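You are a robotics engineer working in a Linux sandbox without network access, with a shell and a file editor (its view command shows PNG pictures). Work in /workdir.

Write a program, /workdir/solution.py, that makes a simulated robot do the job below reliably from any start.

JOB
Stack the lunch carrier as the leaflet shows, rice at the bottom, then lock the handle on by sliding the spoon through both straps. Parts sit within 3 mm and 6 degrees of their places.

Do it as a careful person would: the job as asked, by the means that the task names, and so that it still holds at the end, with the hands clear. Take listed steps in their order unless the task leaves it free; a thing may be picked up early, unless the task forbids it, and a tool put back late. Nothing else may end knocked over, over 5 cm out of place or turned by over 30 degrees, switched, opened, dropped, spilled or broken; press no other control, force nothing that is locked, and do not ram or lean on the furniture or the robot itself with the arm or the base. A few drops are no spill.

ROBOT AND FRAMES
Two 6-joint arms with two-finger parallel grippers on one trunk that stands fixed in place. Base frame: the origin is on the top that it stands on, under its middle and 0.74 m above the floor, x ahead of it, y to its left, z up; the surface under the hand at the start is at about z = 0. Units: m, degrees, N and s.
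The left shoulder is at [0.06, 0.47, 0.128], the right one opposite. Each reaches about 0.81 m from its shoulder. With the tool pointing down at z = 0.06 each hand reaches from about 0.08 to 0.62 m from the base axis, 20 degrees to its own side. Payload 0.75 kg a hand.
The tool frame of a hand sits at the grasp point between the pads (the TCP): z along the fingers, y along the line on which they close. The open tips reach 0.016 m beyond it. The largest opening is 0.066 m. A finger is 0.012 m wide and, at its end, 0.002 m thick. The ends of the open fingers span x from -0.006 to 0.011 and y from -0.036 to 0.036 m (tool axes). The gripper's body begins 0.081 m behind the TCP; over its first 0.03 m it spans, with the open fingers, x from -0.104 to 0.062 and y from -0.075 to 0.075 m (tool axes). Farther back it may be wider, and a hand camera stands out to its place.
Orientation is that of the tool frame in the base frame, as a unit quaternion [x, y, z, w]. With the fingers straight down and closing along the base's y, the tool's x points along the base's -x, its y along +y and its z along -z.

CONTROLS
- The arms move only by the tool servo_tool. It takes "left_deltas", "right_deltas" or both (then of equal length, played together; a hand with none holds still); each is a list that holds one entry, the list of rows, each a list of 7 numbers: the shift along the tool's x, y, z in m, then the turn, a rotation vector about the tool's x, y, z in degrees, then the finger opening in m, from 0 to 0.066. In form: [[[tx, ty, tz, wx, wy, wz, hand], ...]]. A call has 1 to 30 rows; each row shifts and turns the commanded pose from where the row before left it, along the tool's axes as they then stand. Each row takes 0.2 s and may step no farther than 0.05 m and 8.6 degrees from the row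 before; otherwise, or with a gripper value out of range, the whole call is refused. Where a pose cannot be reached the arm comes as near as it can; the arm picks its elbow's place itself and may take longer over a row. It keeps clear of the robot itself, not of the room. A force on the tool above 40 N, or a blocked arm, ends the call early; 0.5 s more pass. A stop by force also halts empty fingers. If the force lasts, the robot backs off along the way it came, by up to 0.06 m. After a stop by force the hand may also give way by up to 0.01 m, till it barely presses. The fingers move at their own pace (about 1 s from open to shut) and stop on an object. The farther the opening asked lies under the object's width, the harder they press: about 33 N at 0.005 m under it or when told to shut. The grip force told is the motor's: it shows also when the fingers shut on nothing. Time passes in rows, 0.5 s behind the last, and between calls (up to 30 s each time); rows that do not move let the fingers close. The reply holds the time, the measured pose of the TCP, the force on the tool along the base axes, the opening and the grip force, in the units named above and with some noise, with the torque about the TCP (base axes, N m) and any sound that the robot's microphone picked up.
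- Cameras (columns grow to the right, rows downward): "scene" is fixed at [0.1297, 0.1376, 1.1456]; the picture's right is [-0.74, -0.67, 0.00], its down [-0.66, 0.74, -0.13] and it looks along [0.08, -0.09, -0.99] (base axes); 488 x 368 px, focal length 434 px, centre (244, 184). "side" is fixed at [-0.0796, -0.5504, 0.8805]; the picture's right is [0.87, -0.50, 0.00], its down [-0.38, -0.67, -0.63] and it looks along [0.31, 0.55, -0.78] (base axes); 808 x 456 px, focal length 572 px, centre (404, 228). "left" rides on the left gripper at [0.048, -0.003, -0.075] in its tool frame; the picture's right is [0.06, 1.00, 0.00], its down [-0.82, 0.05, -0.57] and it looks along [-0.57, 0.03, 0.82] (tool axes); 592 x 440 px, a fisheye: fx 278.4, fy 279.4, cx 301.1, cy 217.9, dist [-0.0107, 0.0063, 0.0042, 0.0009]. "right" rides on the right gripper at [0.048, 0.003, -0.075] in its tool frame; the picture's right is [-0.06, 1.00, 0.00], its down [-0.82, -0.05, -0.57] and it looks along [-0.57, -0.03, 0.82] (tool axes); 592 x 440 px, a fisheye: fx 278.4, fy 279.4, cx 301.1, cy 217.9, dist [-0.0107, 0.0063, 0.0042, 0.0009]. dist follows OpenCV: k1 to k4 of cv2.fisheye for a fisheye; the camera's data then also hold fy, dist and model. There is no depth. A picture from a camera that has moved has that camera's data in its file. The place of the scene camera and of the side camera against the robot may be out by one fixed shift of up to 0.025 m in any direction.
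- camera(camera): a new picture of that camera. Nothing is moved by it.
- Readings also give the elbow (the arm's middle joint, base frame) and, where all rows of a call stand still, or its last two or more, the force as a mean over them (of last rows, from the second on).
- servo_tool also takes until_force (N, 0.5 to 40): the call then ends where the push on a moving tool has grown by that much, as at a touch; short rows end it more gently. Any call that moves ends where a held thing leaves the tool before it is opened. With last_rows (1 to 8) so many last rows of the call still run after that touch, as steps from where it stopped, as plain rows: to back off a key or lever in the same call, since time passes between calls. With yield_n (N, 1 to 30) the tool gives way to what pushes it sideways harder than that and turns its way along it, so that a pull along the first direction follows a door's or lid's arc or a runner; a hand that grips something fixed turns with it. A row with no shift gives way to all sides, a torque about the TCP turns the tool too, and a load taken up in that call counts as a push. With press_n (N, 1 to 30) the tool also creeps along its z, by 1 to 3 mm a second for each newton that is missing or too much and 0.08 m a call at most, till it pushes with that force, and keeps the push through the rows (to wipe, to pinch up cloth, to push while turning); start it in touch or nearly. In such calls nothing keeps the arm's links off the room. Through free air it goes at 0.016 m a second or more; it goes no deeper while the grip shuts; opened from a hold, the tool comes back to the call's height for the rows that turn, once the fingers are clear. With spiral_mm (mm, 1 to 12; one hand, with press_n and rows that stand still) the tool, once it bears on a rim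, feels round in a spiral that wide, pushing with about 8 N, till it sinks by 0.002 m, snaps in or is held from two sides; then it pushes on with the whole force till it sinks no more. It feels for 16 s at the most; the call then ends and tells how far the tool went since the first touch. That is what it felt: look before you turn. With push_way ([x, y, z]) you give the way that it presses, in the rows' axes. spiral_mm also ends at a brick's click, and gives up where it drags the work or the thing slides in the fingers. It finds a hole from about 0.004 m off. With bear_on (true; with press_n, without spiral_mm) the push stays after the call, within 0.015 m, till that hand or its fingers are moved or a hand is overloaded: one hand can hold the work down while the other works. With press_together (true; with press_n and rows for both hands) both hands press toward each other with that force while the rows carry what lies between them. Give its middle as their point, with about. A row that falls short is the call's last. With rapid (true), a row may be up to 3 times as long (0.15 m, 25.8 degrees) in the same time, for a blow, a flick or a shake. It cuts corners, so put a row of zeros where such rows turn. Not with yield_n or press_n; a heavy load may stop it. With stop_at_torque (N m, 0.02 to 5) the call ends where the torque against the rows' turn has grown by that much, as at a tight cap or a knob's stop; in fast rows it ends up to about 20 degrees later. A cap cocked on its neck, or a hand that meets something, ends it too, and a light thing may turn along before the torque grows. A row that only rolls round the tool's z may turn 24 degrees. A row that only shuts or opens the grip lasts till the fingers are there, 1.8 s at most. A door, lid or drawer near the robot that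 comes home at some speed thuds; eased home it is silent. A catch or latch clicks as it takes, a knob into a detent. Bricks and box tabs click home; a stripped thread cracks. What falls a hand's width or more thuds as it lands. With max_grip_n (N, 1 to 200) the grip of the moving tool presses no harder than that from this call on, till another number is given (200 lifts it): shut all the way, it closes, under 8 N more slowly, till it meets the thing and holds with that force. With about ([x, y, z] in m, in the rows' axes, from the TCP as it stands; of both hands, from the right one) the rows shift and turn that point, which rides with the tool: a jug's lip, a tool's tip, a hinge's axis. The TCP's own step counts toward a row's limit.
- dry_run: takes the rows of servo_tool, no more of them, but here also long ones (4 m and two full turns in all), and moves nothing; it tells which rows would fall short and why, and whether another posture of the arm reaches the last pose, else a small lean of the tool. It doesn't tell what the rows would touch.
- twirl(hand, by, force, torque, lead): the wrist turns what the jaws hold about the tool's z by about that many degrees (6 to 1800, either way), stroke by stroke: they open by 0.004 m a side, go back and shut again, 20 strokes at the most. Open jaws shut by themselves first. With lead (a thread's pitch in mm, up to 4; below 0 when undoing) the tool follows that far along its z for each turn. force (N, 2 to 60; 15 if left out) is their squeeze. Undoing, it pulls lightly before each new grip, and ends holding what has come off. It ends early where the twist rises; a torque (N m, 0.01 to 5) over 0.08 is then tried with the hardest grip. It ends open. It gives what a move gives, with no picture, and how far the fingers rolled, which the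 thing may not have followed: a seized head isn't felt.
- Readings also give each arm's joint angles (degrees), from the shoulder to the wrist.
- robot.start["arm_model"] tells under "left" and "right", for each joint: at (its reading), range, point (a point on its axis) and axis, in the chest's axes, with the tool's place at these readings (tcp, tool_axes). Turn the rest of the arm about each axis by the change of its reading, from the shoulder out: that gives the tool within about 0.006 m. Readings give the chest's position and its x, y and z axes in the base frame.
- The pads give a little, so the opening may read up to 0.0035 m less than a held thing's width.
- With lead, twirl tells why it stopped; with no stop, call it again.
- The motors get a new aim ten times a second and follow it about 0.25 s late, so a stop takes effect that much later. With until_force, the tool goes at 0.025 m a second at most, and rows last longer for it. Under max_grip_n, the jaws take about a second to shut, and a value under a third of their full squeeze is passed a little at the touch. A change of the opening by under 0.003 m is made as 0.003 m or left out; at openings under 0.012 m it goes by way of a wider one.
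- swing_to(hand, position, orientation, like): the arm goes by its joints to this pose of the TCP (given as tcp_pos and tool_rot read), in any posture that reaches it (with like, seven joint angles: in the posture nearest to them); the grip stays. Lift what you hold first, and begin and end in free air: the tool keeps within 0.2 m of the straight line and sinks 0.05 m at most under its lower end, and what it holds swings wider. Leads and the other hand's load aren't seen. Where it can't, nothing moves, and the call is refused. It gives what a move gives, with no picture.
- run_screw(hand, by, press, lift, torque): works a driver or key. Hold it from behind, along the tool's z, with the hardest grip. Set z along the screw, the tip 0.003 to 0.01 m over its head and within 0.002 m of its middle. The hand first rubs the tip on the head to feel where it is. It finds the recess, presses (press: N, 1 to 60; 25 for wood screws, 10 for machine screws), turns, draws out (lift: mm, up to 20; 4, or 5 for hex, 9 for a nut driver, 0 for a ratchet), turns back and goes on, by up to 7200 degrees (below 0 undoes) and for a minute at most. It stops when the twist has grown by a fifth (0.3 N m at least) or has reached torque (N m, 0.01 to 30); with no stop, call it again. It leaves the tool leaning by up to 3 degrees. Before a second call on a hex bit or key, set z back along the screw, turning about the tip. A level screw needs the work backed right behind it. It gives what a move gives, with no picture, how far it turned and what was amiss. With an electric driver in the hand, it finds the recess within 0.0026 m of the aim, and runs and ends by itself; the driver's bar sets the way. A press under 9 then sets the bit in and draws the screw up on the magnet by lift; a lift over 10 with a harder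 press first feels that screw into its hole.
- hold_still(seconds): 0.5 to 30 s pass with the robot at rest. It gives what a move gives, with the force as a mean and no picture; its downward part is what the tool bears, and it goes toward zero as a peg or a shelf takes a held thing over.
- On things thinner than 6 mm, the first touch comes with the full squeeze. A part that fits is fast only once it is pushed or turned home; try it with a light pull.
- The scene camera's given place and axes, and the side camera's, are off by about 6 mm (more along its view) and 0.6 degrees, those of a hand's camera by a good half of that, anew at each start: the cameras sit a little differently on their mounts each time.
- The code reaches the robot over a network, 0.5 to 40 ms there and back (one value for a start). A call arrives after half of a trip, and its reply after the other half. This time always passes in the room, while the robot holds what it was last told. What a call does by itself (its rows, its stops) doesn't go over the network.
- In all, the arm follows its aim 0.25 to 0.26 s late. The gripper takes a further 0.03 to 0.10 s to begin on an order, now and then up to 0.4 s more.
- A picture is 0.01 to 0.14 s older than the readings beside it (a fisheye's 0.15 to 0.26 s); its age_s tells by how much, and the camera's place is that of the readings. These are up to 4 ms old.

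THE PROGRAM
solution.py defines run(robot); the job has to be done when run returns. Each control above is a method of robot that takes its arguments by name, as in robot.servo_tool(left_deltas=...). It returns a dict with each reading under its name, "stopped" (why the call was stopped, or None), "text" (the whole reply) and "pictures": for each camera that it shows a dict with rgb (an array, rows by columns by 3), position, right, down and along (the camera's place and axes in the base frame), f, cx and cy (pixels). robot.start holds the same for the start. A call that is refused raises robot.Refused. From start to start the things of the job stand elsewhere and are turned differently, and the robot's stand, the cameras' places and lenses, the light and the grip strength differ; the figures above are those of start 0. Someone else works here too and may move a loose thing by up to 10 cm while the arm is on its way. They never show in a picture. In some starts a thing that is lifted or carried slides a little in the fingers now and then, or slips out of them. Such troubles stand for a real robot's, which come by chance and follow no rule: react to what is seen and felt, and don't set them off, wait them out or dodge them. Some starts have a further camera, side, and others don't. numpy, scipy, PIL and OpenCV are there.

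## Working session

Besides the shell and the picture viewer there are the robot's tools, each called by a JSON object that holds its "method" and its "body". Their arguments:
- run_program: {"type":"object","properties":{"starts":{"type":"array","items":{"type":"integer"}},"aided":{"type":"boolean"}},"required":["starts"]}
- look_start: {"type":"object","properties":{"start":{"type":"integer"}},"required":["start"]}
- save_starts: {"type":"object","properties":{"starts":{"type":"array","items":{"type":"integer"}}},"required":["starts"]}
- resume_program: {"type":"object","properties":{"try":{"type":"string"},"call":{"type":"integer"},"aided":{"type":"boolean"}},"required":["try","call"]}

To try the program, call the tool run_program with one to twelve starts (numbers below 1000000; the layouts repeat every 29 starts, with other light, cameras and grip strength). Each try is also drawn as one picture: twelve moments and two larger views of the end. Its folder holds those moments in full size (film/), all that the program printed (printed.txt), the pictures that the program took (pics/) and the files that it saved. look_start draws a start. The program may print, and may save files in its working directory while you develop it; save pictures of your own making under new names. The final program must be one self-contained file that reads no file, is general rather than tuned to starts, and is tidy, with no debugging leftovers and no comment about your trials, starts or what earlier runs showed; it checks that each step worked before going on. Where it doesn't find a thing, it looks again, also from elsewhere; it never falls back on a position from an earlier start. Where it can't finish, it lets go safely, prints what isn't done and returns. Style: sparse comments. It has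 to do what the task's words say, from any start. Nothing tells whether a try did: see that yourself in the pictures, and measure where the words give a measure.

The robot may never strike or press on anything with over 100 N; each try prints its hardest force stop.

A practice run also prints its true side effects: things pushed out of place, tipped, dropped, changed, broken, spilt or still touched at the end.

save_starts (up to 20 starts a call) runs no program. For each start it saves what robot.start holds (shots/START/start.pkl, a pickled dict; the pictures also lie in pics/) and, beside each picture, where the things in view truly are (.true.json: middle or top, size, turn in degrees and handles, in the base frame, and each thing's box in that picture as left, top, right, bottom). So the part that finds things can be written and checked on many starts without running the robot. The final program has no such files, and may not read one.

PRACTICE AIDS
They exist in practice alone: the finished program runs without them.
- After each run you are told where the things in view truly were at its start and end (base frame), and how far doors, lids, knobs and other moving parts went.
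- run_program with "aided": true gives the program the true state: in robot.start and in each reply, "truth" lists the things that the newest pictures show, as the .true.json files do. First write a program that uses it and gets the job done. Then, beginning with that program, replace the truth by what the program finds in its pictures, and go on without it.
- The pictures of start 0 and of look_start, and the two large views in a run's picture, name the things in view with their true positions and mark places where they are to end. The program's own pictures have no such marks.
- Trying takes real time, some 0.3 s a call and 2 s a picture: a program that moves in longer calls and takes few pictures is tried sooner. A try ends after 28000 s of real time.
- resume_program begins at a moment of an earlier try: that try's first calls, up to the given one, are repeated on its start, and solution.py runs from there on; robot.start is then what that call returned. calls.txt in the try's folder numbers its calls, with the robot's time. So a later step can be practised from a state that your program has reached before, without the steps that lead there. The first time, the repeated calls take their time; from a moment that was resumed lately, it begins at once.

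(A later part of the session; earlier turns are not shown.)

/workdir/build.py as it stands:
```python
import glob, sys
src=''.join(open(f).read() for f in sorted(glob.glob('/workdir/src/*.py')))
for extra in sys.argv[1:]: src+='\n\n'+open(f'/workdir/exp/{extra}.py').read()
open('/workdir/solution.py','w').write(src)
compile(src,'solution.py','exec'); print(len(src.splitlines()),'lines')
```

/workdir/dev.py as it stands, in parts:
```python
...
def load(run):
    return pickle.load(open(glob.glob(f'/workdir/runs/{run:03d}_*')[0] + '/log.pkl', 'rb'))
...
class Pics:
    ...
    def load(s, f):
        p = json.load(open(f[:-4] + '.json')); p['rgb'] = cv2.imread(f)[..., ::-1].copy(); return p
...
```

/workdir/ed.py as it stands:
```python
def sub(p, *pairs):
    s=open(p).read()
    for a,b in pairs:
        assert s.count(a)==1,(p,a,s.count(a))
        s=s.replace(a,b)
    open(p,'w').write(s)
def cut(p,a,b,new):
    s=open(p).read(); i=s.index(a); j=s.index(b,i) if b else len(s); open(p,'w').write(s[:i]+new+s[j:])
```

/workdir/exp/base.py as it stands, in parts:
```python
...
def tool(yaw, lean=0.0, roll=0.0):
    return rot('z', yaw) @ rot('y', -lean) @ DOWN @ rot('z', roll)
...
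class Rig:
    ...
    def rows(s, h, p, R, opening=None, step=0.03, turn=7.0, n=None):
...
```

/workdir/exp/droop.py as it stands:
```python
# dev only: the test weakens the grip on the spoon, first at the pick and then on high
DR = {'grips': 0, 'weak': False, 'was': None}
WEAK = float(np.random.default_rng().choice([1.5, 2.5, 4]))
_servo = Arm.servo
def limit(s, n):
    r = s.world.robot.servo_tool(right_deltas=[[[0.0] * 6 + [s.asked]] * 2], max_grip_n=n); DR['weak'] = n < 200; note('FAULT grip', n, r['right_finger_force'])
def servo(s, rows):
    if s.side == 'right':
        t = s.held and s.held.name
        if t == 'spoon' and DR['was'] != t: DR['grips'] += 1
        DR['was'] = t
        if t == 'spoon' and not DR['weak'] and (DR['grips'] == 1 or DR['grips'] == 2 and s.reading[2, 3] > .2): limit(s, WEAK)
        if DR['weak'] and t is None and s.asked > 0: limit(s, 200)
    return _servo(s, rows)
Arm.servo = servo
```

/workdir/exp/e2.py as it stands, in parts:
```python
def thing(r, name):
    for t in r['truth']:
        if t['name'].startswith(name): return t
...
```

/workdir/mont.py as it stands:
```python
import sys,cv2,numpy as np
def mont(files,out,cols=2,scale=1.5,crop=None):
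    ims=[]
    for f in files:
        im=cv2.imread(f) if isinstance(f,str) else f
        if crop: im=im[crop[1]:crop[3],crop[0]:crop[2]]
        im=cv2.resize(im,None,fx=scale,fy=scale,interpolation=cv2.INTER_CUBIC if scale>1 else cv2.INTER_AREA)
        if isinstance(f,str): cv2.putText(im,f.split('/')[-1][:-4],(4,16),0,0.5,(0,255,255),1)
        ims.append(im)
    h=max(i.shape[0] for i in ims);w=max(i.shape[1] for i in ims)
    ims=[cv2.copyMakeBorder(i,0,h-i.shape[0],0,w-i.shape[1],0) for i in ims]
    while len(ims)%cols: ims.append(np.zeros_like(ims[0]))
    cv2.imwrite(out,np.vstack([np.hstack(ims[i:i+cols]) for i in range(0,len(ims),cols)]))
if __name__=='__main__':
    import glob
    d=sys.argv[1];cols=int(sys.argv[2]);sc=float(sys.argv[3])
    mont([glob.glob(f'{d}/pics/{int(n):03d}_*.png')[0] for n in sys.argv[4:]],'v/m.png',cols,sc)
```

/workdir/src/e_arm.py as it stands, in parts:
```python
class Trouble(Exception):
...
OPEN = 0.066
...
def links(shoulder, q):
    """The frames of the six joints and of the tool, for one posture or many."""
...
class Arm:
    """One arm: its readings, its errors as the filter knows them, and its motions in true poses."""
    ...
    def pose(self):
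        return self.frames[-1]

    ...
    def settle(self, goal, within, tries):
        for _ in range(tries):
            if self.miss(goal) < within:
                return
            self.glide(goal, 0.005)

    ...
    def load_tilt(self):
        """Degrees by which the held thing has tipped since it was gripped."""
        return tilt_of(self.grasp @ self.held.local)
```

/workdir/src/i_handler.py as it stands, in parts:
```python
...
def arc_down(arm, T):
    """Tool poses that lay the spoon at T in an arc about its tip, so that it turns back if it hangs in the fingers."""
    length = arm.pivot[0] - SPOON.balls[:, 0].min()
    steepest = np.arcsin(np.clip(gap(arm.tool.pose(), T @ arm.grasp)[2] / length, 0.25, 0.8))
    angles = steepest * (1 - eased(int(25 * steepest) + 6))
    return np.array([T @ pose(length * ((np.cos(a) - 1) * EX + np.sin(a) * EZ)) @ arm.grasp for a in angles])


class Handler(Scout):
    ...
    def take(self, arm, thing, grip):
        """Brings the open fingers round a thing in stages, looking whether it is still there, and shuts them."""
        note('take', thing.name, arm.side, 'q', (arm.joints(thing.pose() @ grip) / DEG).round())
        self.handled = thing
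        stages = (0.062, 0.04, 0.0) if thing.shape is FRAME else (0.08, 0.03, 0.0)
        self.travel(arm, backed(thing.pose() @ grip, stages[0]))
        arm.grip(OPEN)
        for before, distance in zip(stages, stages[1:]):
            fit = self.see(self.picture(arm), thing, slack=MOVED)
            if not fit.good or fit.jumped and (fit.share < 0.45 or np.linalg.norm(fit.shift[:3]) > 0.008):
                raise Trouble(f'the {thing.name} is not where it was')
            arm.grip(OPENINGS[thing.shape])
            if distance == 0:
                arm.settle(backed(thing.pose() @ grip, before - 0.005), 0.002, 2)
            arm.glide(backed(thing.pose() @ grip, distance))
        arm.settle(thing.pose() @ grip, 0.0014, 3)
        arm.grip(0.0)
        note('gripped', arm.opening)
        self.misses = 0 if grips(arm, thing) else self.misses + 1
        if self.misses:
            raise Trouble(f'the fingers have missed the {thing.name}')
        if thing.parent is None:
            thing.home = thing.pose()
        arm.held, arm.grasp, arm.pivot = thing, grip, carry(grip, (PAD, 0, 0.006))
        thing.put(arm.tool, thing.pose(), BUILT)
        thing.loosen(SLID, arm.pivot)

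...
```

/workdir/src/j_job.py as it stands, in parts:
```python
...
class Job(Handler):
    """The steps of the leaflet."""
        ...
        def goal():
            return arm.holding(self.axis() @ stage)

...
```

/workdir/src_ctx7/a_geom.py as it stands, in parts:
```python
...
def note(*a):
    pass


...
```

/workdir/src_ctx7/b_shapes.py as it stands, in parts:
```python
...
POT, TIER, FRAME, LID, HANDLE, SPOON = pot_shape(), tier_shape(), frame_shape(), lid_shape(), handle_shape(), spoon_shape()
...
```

View /workdir/v/m.png

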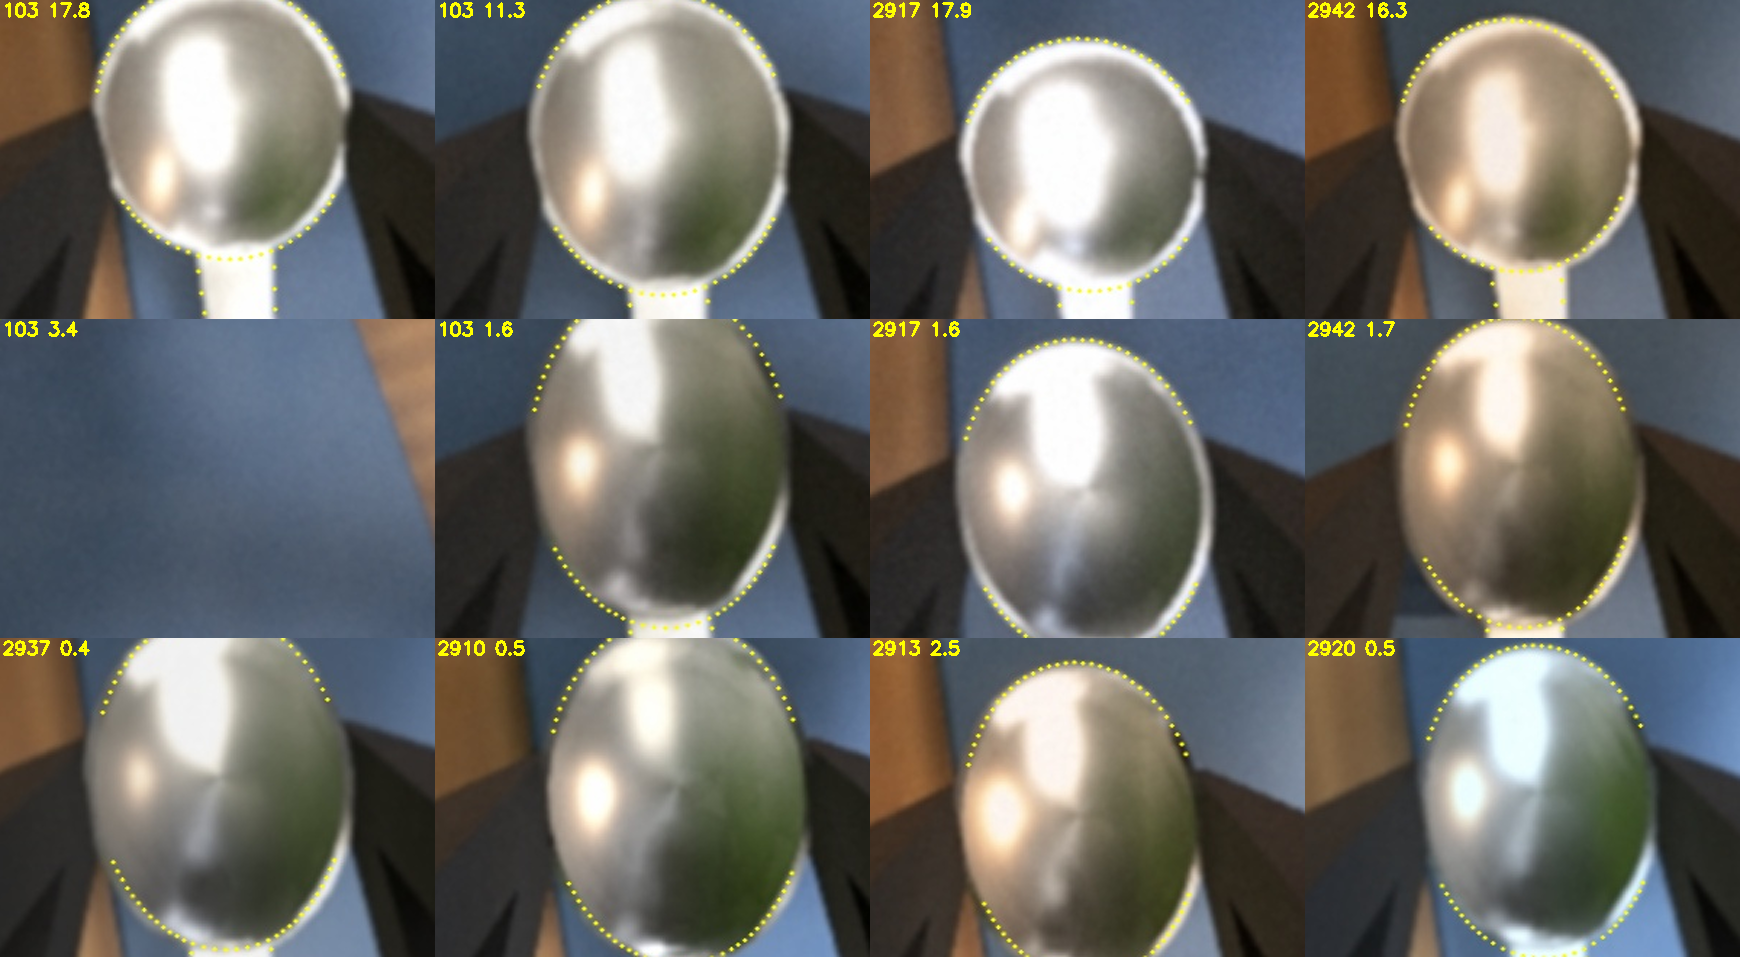

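```bash
cd /workdir && python - <<'EOF'
import glob,cv2,numpy as np,re
ims=[]
for d,ns in (('2917',(401,499,525,572)),('2935',(436,484,532,472))):
    for n in ns:
        im=cv2.imread(f'runs/031_start{d}/fit_{n:03d}.jpg')[220:560,420:780]
        cv2.putText(im,f'{d} {n}',(2,16),0,.6,(0,255,255),2); ims.append(im)
cv2.imwrite('/workdir/v/m.png',np.vstack([np.hstack(ims[i:i+4]) for i in range(0,8,4)]))
EOF
cat > t44.py <<'EOF'
from dev import *
M=pickle.load(open(f'runs/{sys.argv[1]}/moves.pkl','rb')); sh=np.array([.06,-.47,.128])
for m in M:
    if int(sys.argv[2])<=m['n']<=int(sys.argv[3]): print(m['n'],'goal',(links(sh,m['goal'])[-1][:3,3]*1000).round(),'got',(links(sh,m['q'])[-1][:3,3]*1000).round(),'F',m['force'])
EOF
python t44.py 031_start2935 397 403; python t44.py 031_start2935 436 443;  python t44.py 031_start2935 484 490; python t44.py 031_start2917 499 506
```

```text
399 goal [ 459. -309.   60.] got [ 459. -308.   61.] F [0.3, -0.1, 0.8]
401 goal [ 459. -309.   56.] got [ 459. -308.   57.] F [1.0, 0.1, 1.0]
402 goal [ 459. -309.   31.] got [ 460. -308.   31.] F [0.8, 0.0, 2.4]
437 goal [ 494. -297.   46.] got [ 493. -297.   47.] F [0.2, 0.1, 1.5]
438 goal [ 494. -297.   21.] got [ 495. -297.   25.] F [0.6, 0.4, 5.8]
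439 goal [ 494. -297.   21.] got [ 495. -297.   24.] F [-0.2, 0.7, 10.1]
440 goal [ 494. -297.   21.] got [ 495. -297.   24.] F [0.5, 0.7, 13.2]
441 goal [ 494. -297.   21.] got [ 495. -297.   25.] F [0.9, 0.4, 14.9]
485 goal [ 383. -252.   46.] got [ 385. -252.   47.] F [0.4, 0.5, 2.2]
486 goal [ 383. -252.   21.] got [ 384. -252.   25.] F [-2.2, -1.2, 12.4]
487 goal [ 383. -252.   21.] got [ 384. -252.   25.] F [-3.7, -2.8, 14.3]
488 goal [ 383. -252.   21.] got [ 384. -252.   25.] F [-2.9, -0.8, 14.6]
489 goal [ 383. -252.   21.] got [ 384. -252.   25.] F [-3.2, -2.0, 18.2]
500 goal [ 312. -149.   46.] got [ 312. -149.   47.] F [1.5, 0.6, 1.4]
501 goal [ 312. -149.   21.] got [ 313. -149.   25.] F [0.5, -2.9, 12.8]
502 goal [ 312. -150.   21.] got [ 313. -149.   25.] F [-1.6, -1.6, 17.8]
503 goal [ 312. -150.   21.] got [ 313. -149.   25.] F [-3.3, -5.0, 21.3]
504 goal [ 312. -150.   21.] got [ 313. -149.   25.] F [-3.6, -4.2, 19.0]
506 goal [ 313. -147.   75.] got [ 313. -147.   70.] F [-0.3, 0.3, -2.2]
```

View /workdir/v/m.png

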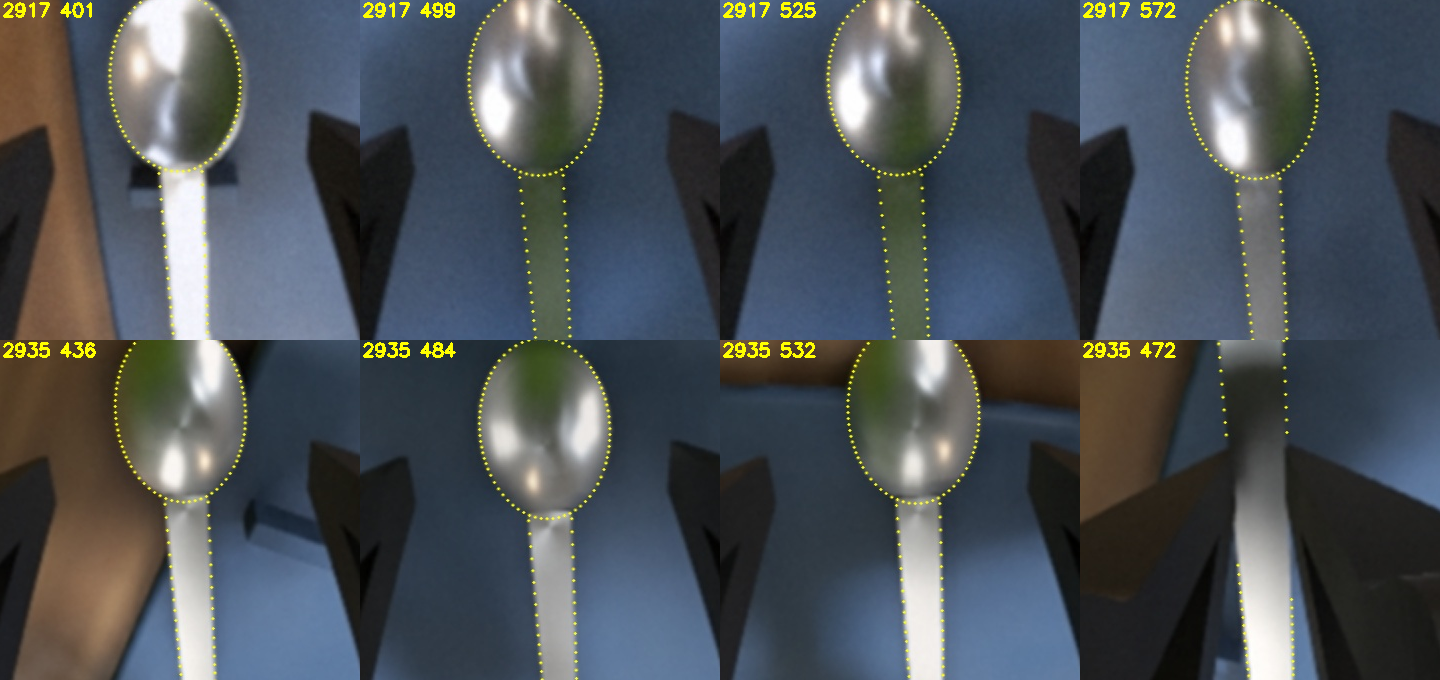

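```bash
cd /workdir && python - <<'EOF'
from ed import *
sub('src/i_handler.py',
("/ length, 0.25, 0.8))","/ length, 0.25, 0.97))"),
('''        arm.settle(thing.pose() @ grip, 0.0014, 3)
''','''        goal = thing.pose() @ grip
        if thing.shape is SPOON and goal[2, 3] < 0.025:
            # Off its rests it lies so low that the fingertips stand on the surface.
            goal[2, 3] = arm.tool.pose()[2, 3]
        arm.settle(goal, 0.0014, 3)
'''))
EOF
cat > exp/slip.py <<'EOF'
# dev only: the test itself opens the fingers on the spoon early in its carry, twice
FR = np.random.default_rng(); LEFT = [2]
_servo2 = Arm.servo
def servo2(s, rows):
    t = s.held
    if t and t.name == 'spoon' and LEFT[0] and len(rows) > 11 and 0.05 < s.reading[2, 3] < .1 and s.opening > .027 and not DR['weak'] and s.load_tilt() < 7:
        LEFT[0] -= 1; k = int(FR.integers(4, 8))
        _servo2(s, rows[:k]); _servo2(s, [[0.0] * 6 + [min(OPEN, s.opening + .02)]] * 3); _servo2(s, [[0.0] * 7] * 3)
        note('FAULT slip', s.reading[:3, 3].round(3)); s.command = s.reading
        raise Trouble('test drop')
    return _servo2(s, rows)
Arm.servo = servo2
_init2 = Job.__init__
def init2(s, r):
    _init2(s, r)
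    if FR.random() < .3: LEFT[0] = 0
    else: DR['grips'] = 9
Job.__init__ = init2
EOF
sed -i 's/choice(\[1.5, 2.5, 4\])/choice([4, 6])/' exp/droop.py; python build.py rec log droop slip
```

```text
1943 lines
```

{"method": "run_program", "body": {"starts": [2917,2935,2937,2923,2924,2930], "aided": true}}

```text
start 2917: the program ran to its end; ended at 1454 s after 776 calls; force stops 0; side effects: none; picture: runs/032_start2917/film.png
truly, at the start (base frame, m): carrier frame middle [0.352, 0.08, 0.124], turned -11.0 degrees; rice tier middle [0.417, 0.265, 0.031], turned -90.0 degrees; sambar tier middle [0.254, -0.085, 0.031], turned -107.0 degrees; kootu tier middle [0.253, 0.402, 0.031], turned 1.0 degrees; beans tier middle [0.201, 0.218, 0.029], turned -83.0 degrees; beetroot tier middle [0.45, 0.51, 0.029], turned 107.0 degrees; carrier lid middle [0.347, -0.273, 0.02], turned 115.0 degrees; carrier handle middle [0.385, -0.115, 0.037], turned -90.0 degrees; locking spoon middle [0.453, -0.222, 0.019], turned -90.0 degrees; draining board middle [0.345, -0.185, 0.01], turned -90.0 degrees; lunch carrier leaflet middle [0.621, 0.14, 0.133], turned -86.0 degrees; draining board middle [0.345, 0.345, 0.004], turned -90.0 degrees
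truly, at the end (base frame, m): carrier frame middle [0.277, 0.047, 0.124], turned 67.0 degrees; rice tier middle [0.277, 0.046, 0.027], turned -114.0 degrees; sambar tier middle [0.277, 0.046, 0.067], turned 67.0 degrees; kootu tier middle [0.276, 0.046, 0.107], turned 67.0 degrees; beans tier middle [0.277, 0.045, 0.147], turned -113.0 degrees; beetroot tier middle [0.277, 0.046, 0.187], turned -113.0 degrees; carrier lid middle [0.277, 0.047, 0.216], turned 135.0 degrees; carrier handle middle [0.274, 0.048, 0.257], turned -113.0 degrees; locking spoon middle [0.34, -0.246, 0.012], turned -52.0 degrees; draining board middle [0.345, 0.345, 0.004], turned -90.0 degrees; draining board middle [0.412, -0.151, 0.01], turned -77.0 degrees; lunch carrier leaflet middle [0.621, 0.14, 0.133], turned -86.0 degrees
the left arm stopped in row 8 (left hand): the held thing left the tool; the commanded pose is now the measured one
the left arm stopped in row 13 (left hand): the held thing left the tool; the commanded pose is now the measured one
the kootu does not sit in its place
the handle is caught on its way in
test drop
the spoon is not seen in the fingers
the fingers have missed the spoon
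the fingers have missed the spoon
the fingers have missed the spoon
the spoon is not seen in the fingers
the spoon is not where it was
the fingers have missed the spoon
the spoon is not where it was
the fingers have missed the spoon
not in place: spoon

start 2935: the program ran to its end; ended at 1471 s after 778 calls; force stops 0; side effects: none; picture: runs/032_start2935/film.png
truly, at the start (base frame, m): carrier frame middle [0.31, 0.08, 0.124], turned -90.0 degrees; rice tier middle [0.421, 0.28, 0.031], turned -97.0 degrees; sambar tier middle [0.232, -0.139, 0.031], turned -172.0 degrees; kootu tier middle [0.239, 0.486, 0.031], turned 148.0 degrees; beans tier middle [0.287, 0.284, 0.031], turned 70.0 degrees; beetroot tier middle [0.45, 0.462, 0.031], turned 19.0 degrees; carrier lid middle [0.322, -0.334, 0.02], turned 78.0 degrees; carrier handle middle [0.417, -0.051, 0.037], turned -177.0 degrees; locking spoon middle [0.456, -0.234, 0.019], turned -89.0 degrees; draining board middle [0.347, -0.199, 0.01], turned -89.0 degrees; lunch carrier leaflet middle [0.636, 0.146, 0.133], turned -88.0 degrees; draining board middle [0.359, 0.368, 0.004], turned -97.0 degrees
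truly, at the end (base frame, m): carrier frame middle [0.282, 0.042, 0.124], turned -114.0 degrees; rice tier middle [0.282, 0.041, 0.027], turned 66.0 degrees; sambar tier middle [0.283, 0.041, 0.067], turned 66.0 degrees; kootu tier middle [0.282, 0.041, 0.107], turned -114.0 degrees; beans tier middle [0.283, 0.041, 0.147], turned 66.0 degrees; beetroot tier middle [0.282, 0.042, 0.187], turned -114.0 degrees; carrier lid middle [0.282, 0.042, 0.216], turned 41.0 degrees; carrier handle middle [0.281, 0.042, 0.258], turned 66.0 degrees; locking spoon middle [0.32, -0.217, 0.012], turned 124.0 degrees; draining board middle [0.359, 0.368, 0.004], turned -97.0 degrees; draining board middle [0.397, -0.162, 0.01], turned -83.0 degrees; lunch carrier leaflet middle [0.636, 0.146, 0.133], turned -88.0 degrees
the left arm stopped in row 7 (left hand): the held thing left the tool; the commanded pose is now the measured one
test drop
the fingers have missed the spoon
the fingers have missed the spoon
the right arm stopped in row 17 (right hand): the held thing left the tool; the commanded pose is now the measured one
the fingers have missed the spoon
the fingers have missed the spoon
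the fingers have missed the spoon
the fingers have missed the spoon
the right arm stopped in row 3 (right hand): the held thing left the tool; the commanded pose is now the measured one
the fingers have missed the spoon
not in place: spoon

start 2937: the program ran to its end; ended at 1056 s after 619 calls; force stops 0; side effects: none; picture: runs/032_start2937/film.png
truly, at the start (base frame, m): carrier frame middle [0.323, 0.069, 0.124], turned 83.0 degrees; rice tier middle [0.427, 0.243, 0.031], turned 27.0 degrees; sambar tier middle [0.239, -0.097, 0.031], turned -11.0 degrees; kootu tier middle [0.256, 0.48, 0.031], turned -150.0 degrees; beans tier middle [0.216, 0.279, 0.031], turned -173.0 degrees; beetroot tier middle [0.48, 0.42, 0.03], turned 117.0 degrees; carrier lid middle [0.246, -0.256, 0.02], turned 126.0 degrees; carrier handle middle [0.385, -0.115, 0.037], turned -90.0 degrees; locking spoon middle [0.453, -0.223, 0.019], turned -90.0 degrees; draining board middle [0.345, -0.185, 0.01], turned -90.0 degrees; lunch carrier leaflet middle [0.633, 0.083, 0.133], turned -91.0 degrees; draining board middle [0.338, 0.345, 0.004], turned -90.0 degrees
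truly, at the end (base frame, m): carrier frame middle [0.28, 0.048, 0.124], turned 67.0 degrees; rice tier middle [0.281, 0.048, 0.027], turned 67.0 degrees; sambar tier middle [0.28, 0.047, 0.067], turned -113.0 degrees; kootu tier middle [0.28, 0.046, 0.107], turned 67.0 degrees; beans tier middle [0.28, 0.047, 0.147], turned 67.0 degrees; beetroot tier middle [0.279, 0.048, 0.187], turned 67.0 degrees; carrier lid middle [0.28, 0.048, 0.216], turned -49.0 degrees; carrier handle middle [0.28, 0.048, 0.258], turned -113.0 degrees; locking spoon middle [0.271, 0.027, 0.231], turned -112.0 degrees; draining board middle [0.338, 0.345, 0.004], turned -90.0 degrees; draining board middle [0.345, -0.185, 0.01], turned -90.0 degrees; lunch carrier leaflet middle [0.633, 0.083, 0.133], turned -91.0 degrees
the rice is not where it was
the left arm stopped in row 8 (left hand): the held thing left the tool; the commanded pose is now the measured one
test drop
test drop
the carrier is stacked and locked

start 2923: the program ran to its end; ended at 956 s after 548 calls; force stops 0; side effects: none; picture: runs/032_start2923/film.png
truly, at the start (base frame, m): carrier frame middle [0.31, 0.08, 0.124], turned -90.0 degrees; rice tier middle [0.373, 0.245, 0.031], turned 90.0 degrees; sambar tier middle [0.247, -0.082, 0.031], turned 148.0 degrees; kootu tier middle [0.222, 0.446, 0.031], turned 82.0 degrees; beans tier middle [0.202, 0.244, 0.03], turned 69.0 degrees; beetroot tier middle [0.444, 0.497, 0.031], turned 139.0 degrees; carrier lid middle [0.32, -0.269, 0.02], turned -8.0 degrees; carrier handle middle [0.393, -0.12, 0.037], turned -91.0 degrees; locking spoon middle [0.459, -0.229, 0.019], turned -91.0 degrees; draining board middle [0.345,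 0.345, 0.004], turned -90.0 degrees; lunch carrier leaflet middle [0.615, 0.047, 0.133], turned -88.0 degrees; draining board middle [0.352, -0.189, 0.01], turned -91.0 degrees
truly, at the end (base frame, m): carrier frame middle [0.282, 0.052, 0.124], turned -113.0 degrees; rice tier middle [0.282, 0.051, 0.027], turned 67.0 degrees; sambar tier middle [0.282, 0.051, 0.067], turned -113.0 degrees; kootu tier middle [0.282, 0.051, 0.107], turned -114.0 degrees; beans tier middle [0.281, 0.052, 0.147], turned 67.0 degrees; beetroot tier middle [0.281, 0.051, 0.187], turned 66.0 degrees; carrier lid middle [0.281, 0.052, 0.216], turned 61.0 degrees; carrier handle middle [0.282, 0.053, 0.258], turned -113.0 degrees; locking spoon middle [0.273, 0.031, 0.231], turned -113.0 degrees; draining board middle [0.345, 0.345, 0.004], turned -90.0 degrees; draining board middle [0.352, -0.189, 0.01], turned -91.0 degrees; lunch carrier leaflet middle [0.615, 0.047, 0.133], turned -88.0 degrees
test drop
test drop
the spoon has turned in the fingers
the carrier is stacked and locked

start 2924: the program ran to its end; ended at 892 s after 488 calls; force stops 0; side effects: none; picture: runs/032_start2924/film.png
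truly, at the start (base frame, m): carrier frame middle [0.308, 0.084, 0.124], turned 45.0 degrees; rice tier middle [0.403, 0.264, 0.031], turned -92.0 degrees; sambar tier middle [0.263, -0.104, 0.031], turned -89.0 degrees; kootu tier middle [0.237, 0.516, 0.029], turned -58.0 degrees; beans tier middle [0.173, 0.266, 0.028], turned -31.0 degrees; beetroot tier middle [0.422, 0.505, 0.03], turned 43.0 degrees; carrier lid middle [0.308, -0.302, 0.02], turned 100.0 degrees; carrier handle middle [0.376, -0.112, 0.037], turned -89.0 degrees; locking spoon middle [0.446, -0.218, 0.019], turned -89.0 degrees; draining board middle [0.337, -0.183, 0.01], turned -89.0 degrees; lunch carrier leaflet middle [0.62, 0.071, 0.133], turned -85.0 degrees; draining board middle [0.334, 0.346, 0.004], turned -92.0 degrees
truly, at the end (base frame, m): carrier frame middle [0.286, 0.058, 0.124], turned 68.0 degrees; rice tier middle [0.286, 0.057, 0.027], turned -112.0 degrees; sambar tier middle [0.287, 0.056, 0.067], turned 68.0 degrees; kootu tier middle [0.287, 0.057, 0.107], turned 68.0 degrees; beans tier middle [0.287, 0.057, 0.147], turned -112.0 degrees; beetroot tier middle [0.287, 0.058, 0.187], turned -112.0 degrees; carrier lid middle [0.286, 0.058, 0.216], turned -101.0 degrees; carrier handle middle [0.287, 0.058, 0.258], turned -112.0 degrees; locking spoon middle [0.28, 0.037, 0.231], turned -112.0 degrees; draining board middle [0.334, 0.346, 0.004], turned -92.0 degrees; draining board middle [0.336, -0.183, 0.01], turned -89.0 degrees; lunch carrier leaflet middle [0.62, 0.071, 0.133], turned -85.0 degrees
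test drop
test drop
the carrier is stacked and locked

start 2930: the program ran to its end; ended at 961 s after 552 calls; force stops 0; side effects: none; picture: runs/032_start2930/film.png
truly, at the start (base frame, m): carrier frame middle [0.296, 0.074, 0.124], turned 157.0 degrees; rice tier middle [0.355, 0.255, 0.031], turned -165.0 degrees; sambar tier middle [0.23, -0.107, 0.031], turned -89.0 degrees; kootu tier middle [0.243, 0.488, 0.031], turned 79.0 degrees; beans tier middle [0.189, 0.288, 0.028], turned 175.0 degrees; beetroot tier middle [0.472, 0.495, 0.031], turned 99.0 degrees; carrier lid middle [0.26, -0.338, 0.02], turned -12.0 degrees; carrier handle middle [0.385, -0.115, 0.037], turned -90.0 degrees; locking spoon middle [0.453, -0.223, 0.019], turned -90.0 degrees; draining board middle [0.345, -0.185, 0.01], turned -90.0 degrees; lunch carrier leaflet middle [0.62, 0.086, 0.133], turned -94.0 degrees; draining board middle [0.345, 0.345, 0.004], turned -90.0 degrees
truly, at the end (base frame, m): carrier frame middle [0.281, 0.051, 0.124], turned 66.0 degrees; rice tier middle [0.282, 0.05, 0.027], turned -113.0 degrees; sambar tier middle [0.281, 0.049, 0.067], turned -113.0 degrees; kootu tier middle [0.282, 0.049, 0.107], turned -114.0 degrees; beans tier middle [0.282, 0.049, 0.147], turned 67.0 degrees; beetroot tier middle [0.281, 0.05, 0.187], turned -114.0 degrees; carrier lid middle [0.282, 0.049, 0.216], turned -65.0 degrees; carrier handle middle [0.282, 0.051, 0.258], turned -113.0 degrees; locking spoon middle [0.271, 0.028, 0.231], turned -114.0 degrees; draining board middle [0.345, 0.345, 0.004], turned -90.0 degrees; draining board middle [0.345, -0.185, 0.01], turned -90.0 degrees; lunch carrier leaflet middle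 [0.62, 0.086, 0.133], turned -94.0 degrees
the spoon has turned in the fingers
the spoon is not seen in the fingers
the carrier is stacked and locked
```

```bash
cd /workdir && ls && wc -l src/*
```

```text
bias.py
build.py
dev.py
ed.py
exp
final.py
final_v1.py
final_v2.py
hl.sh
hv.py
kall.sh
kin.py
lg.sh
mc.py
mont.py
pics
runs
shares.py
shots
show.py
solution.py
src
src_ctx3
src_ctx4
src_ctx5
src_ctx6
src_ctx7
start0
sv.py
t1.py
t10.py
t11.py
t12.py
t13.py
t14.py
t15.py
t16.py
t17.py
t18.py
t19.py
t2.py
t20.py
t21.py
t22.py
t23.py
t24.py
t25.py
t26.py
t27.py
t28.py
t29.py
t3.py
t30.py
t31.py
t32.py
t33.py
t34.py
t35.py
t36.py
t37.py
t37b.py
t38.py
t39.py
t4.py
t40.py
t41.py
t42.py
t43.py
t44.py
t5.py
t6.py
t7.py
t8.py
t9.py
tab.py
v
  111 src/a_geom.py
  161 src/b_shapes.py
  256 src/c_vision.py
   59 src/d_belief.py
  269 src/e_arm.py
  192 src/f_world.py
  125 src/g_finder.py
  106 src/h_scout.py
  176 src/i_handler.py
  377 src/j_job.py
 1832 total
```

```bash
cd /workdir && cat lg.sh && ./lg.sh 032_start2917 | tail -80
```

```text
#!/bin/bash
# short log: last REL of each run of RELs, no 'see' lines
for d in "$@"; do echo "== $d"; grep -v "^  [lr]#" runs/$d/log.txt | sed -n '/surveyed/,$p' | grep -v "gripped\|surveyed" | awk '/REL /{l=$0; next} {if(l)print l; l=""; print} END{if(l)print l}' | sed 's/ q \[.*//; s/ frame t0//; s/ err.*//' | cut -c1-170; done
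== 032_start2917
[23 74s] take frame left
[42 110s] take rice left
[90 178s] REL rice est [-0.4,0.6,25.4] y-0.1 t0.0 true [0.0,0.0,27.0] y-1 t0
[92 187s] take sambar left
[107 219s] STOP stopped in row 8 (left hand): the held thing left the tool; the commanded pose is now the measured one
[107 219s] TROUBLE the left arm stopped in row 8 (left hand): the held thing left the tool; the commanded pose is now the measured one
[119 237s] search sambar [0.62,0.62,0.14]
[120 243s] take sambar left
[141 289s] REL sambar est [1.8,-6.9,260.0] y-1.9 t12.5 true [0.8,-7.2,260.0] y-2 t13
[142 293s] STOP stopped in row 13 (left hand): the held thing left the tool; the commanded pose is now the measured one
[142 293s] TROUBLE the left arm stopped in row 13 (left hand): the held thing left the tool; the commanded pose is now the measured one
[152 314s] take sambar left
[205 393s] REL sambar est [0.1,0.9,65.9] y0.0 t0.1 true [0.5,1.3,67.0] y0 t0
[207 401s] take kootu left
[242 463s] REL kootu est [-1.2,0.2,104.1] y2.2 t3.1 true [0.9,0.4,107.0] y0 t0
[242 463s] TROUBLE the kootu does not sit in its place
[251 487s] take beans left
[282 542s] REL beans est [1.2,0.3,147.2] y0.5 t0.1 true [1.8,0.8,147.0] y0 t0
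[284 550s] take beetroot left
[327 620s] REL beetroot est [-0.5,-0.9,187.2] y3.5 t0.8 true [1.8,0.8,187.0] y0 t0
[329 629s] take lid right
[370 693s] REL lid est [-0.2,0.1,216.8] y-45.0 t0.7 true [-0.4,0.9,216.0] y68 t0
[371 700s] take handle right
[401 749s] REL handle est [-0.3,-0.3,269.8] y0.0 t0.6 true [-0.4,0.9,270.0] y0 t1
[401 749s] TROUBLE the handle is caught on its way in
[426 780s] REL handle est [-0.2,-0.4,282.3] y0.3 t0.2 true [-0.4,0.9,282.0] y0 t0
[426 780s] centred 0 [  0.   0. 252.] [0.3 0.4 1. ]
[453 808s] REL handle est [-0.1,-1.1,257.5] y0.1 t0.2 true [0.0,-0.0,258.0] y0 t0
[453 808s] centred 15 [  0.    0.  229.7] [ 0.1  1.  -1.4]
[457 812s] REL handle est [0.0,-2.5,257.1] y-0.1 t2.8 true [-0.1,-2.2,257.0] y0 t3
[458 817s] take spoon right
[476 847s] FAULT slip [ 0.431 -0.286  0.092]
[476 847s] TROUBLE test drop
[488 865s] search spoon [0.55,0.54,0.5]
[489 874s] take spoon right
[499 896s] TROUBLE the spoon is not seen in the fingers
[511 918s] search spoon [0.53,0.53,0.5]
[512 927s] take spoon right
[524 942s] TROUBLE the fingers have missed the spoon
[537 965s] search spoon [0.5,0.5,0.46]
[541 982s] take spoon right
[557 1010s] take spoon right
[566 1021s] TROUBLE the fingers have missed the spoon
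[579 1040s] search spoon [0.55,0.55,0.42]
[582 1054s] take spoon right
[599 1086s] take spoon right
[609 1106s] TROUBLE the fingers have missed the spoon
[622 1124s] search spoon [0.39,0.39,0.38]
[625 1136s] take spoon right
[642 1171s] take spoon right
[654 1196s] TROUBLE the spoon is not seen in the fingers
[666 1214s] search spoon [0.52,0.52,0.49]
[667 1223s] take spoon right
[672 1230s] TROUBLE the spoon is not where it was
[683 1248s] search spoon [0.53,0.52,0.51]
[684 1256s] take spoon right
[692 1269s] TROUBLE the fingers have missed the spoon
[705 1289s] search spoon [0.58,0.57,0.56]
[709 1308s] take spoon right
[726 1346s] take spoon right
[730 1356s] TROUBLE the spoon is not where it was
[740 1372s] search spoon [0.56,0.55,0.5]
[743 1386s] take spoon right
[760 1423s] take spoon right
[771 1444s] TROUBLE the fingers have missed the spoon
[776 1454s] end real 1420 cpu 240
```

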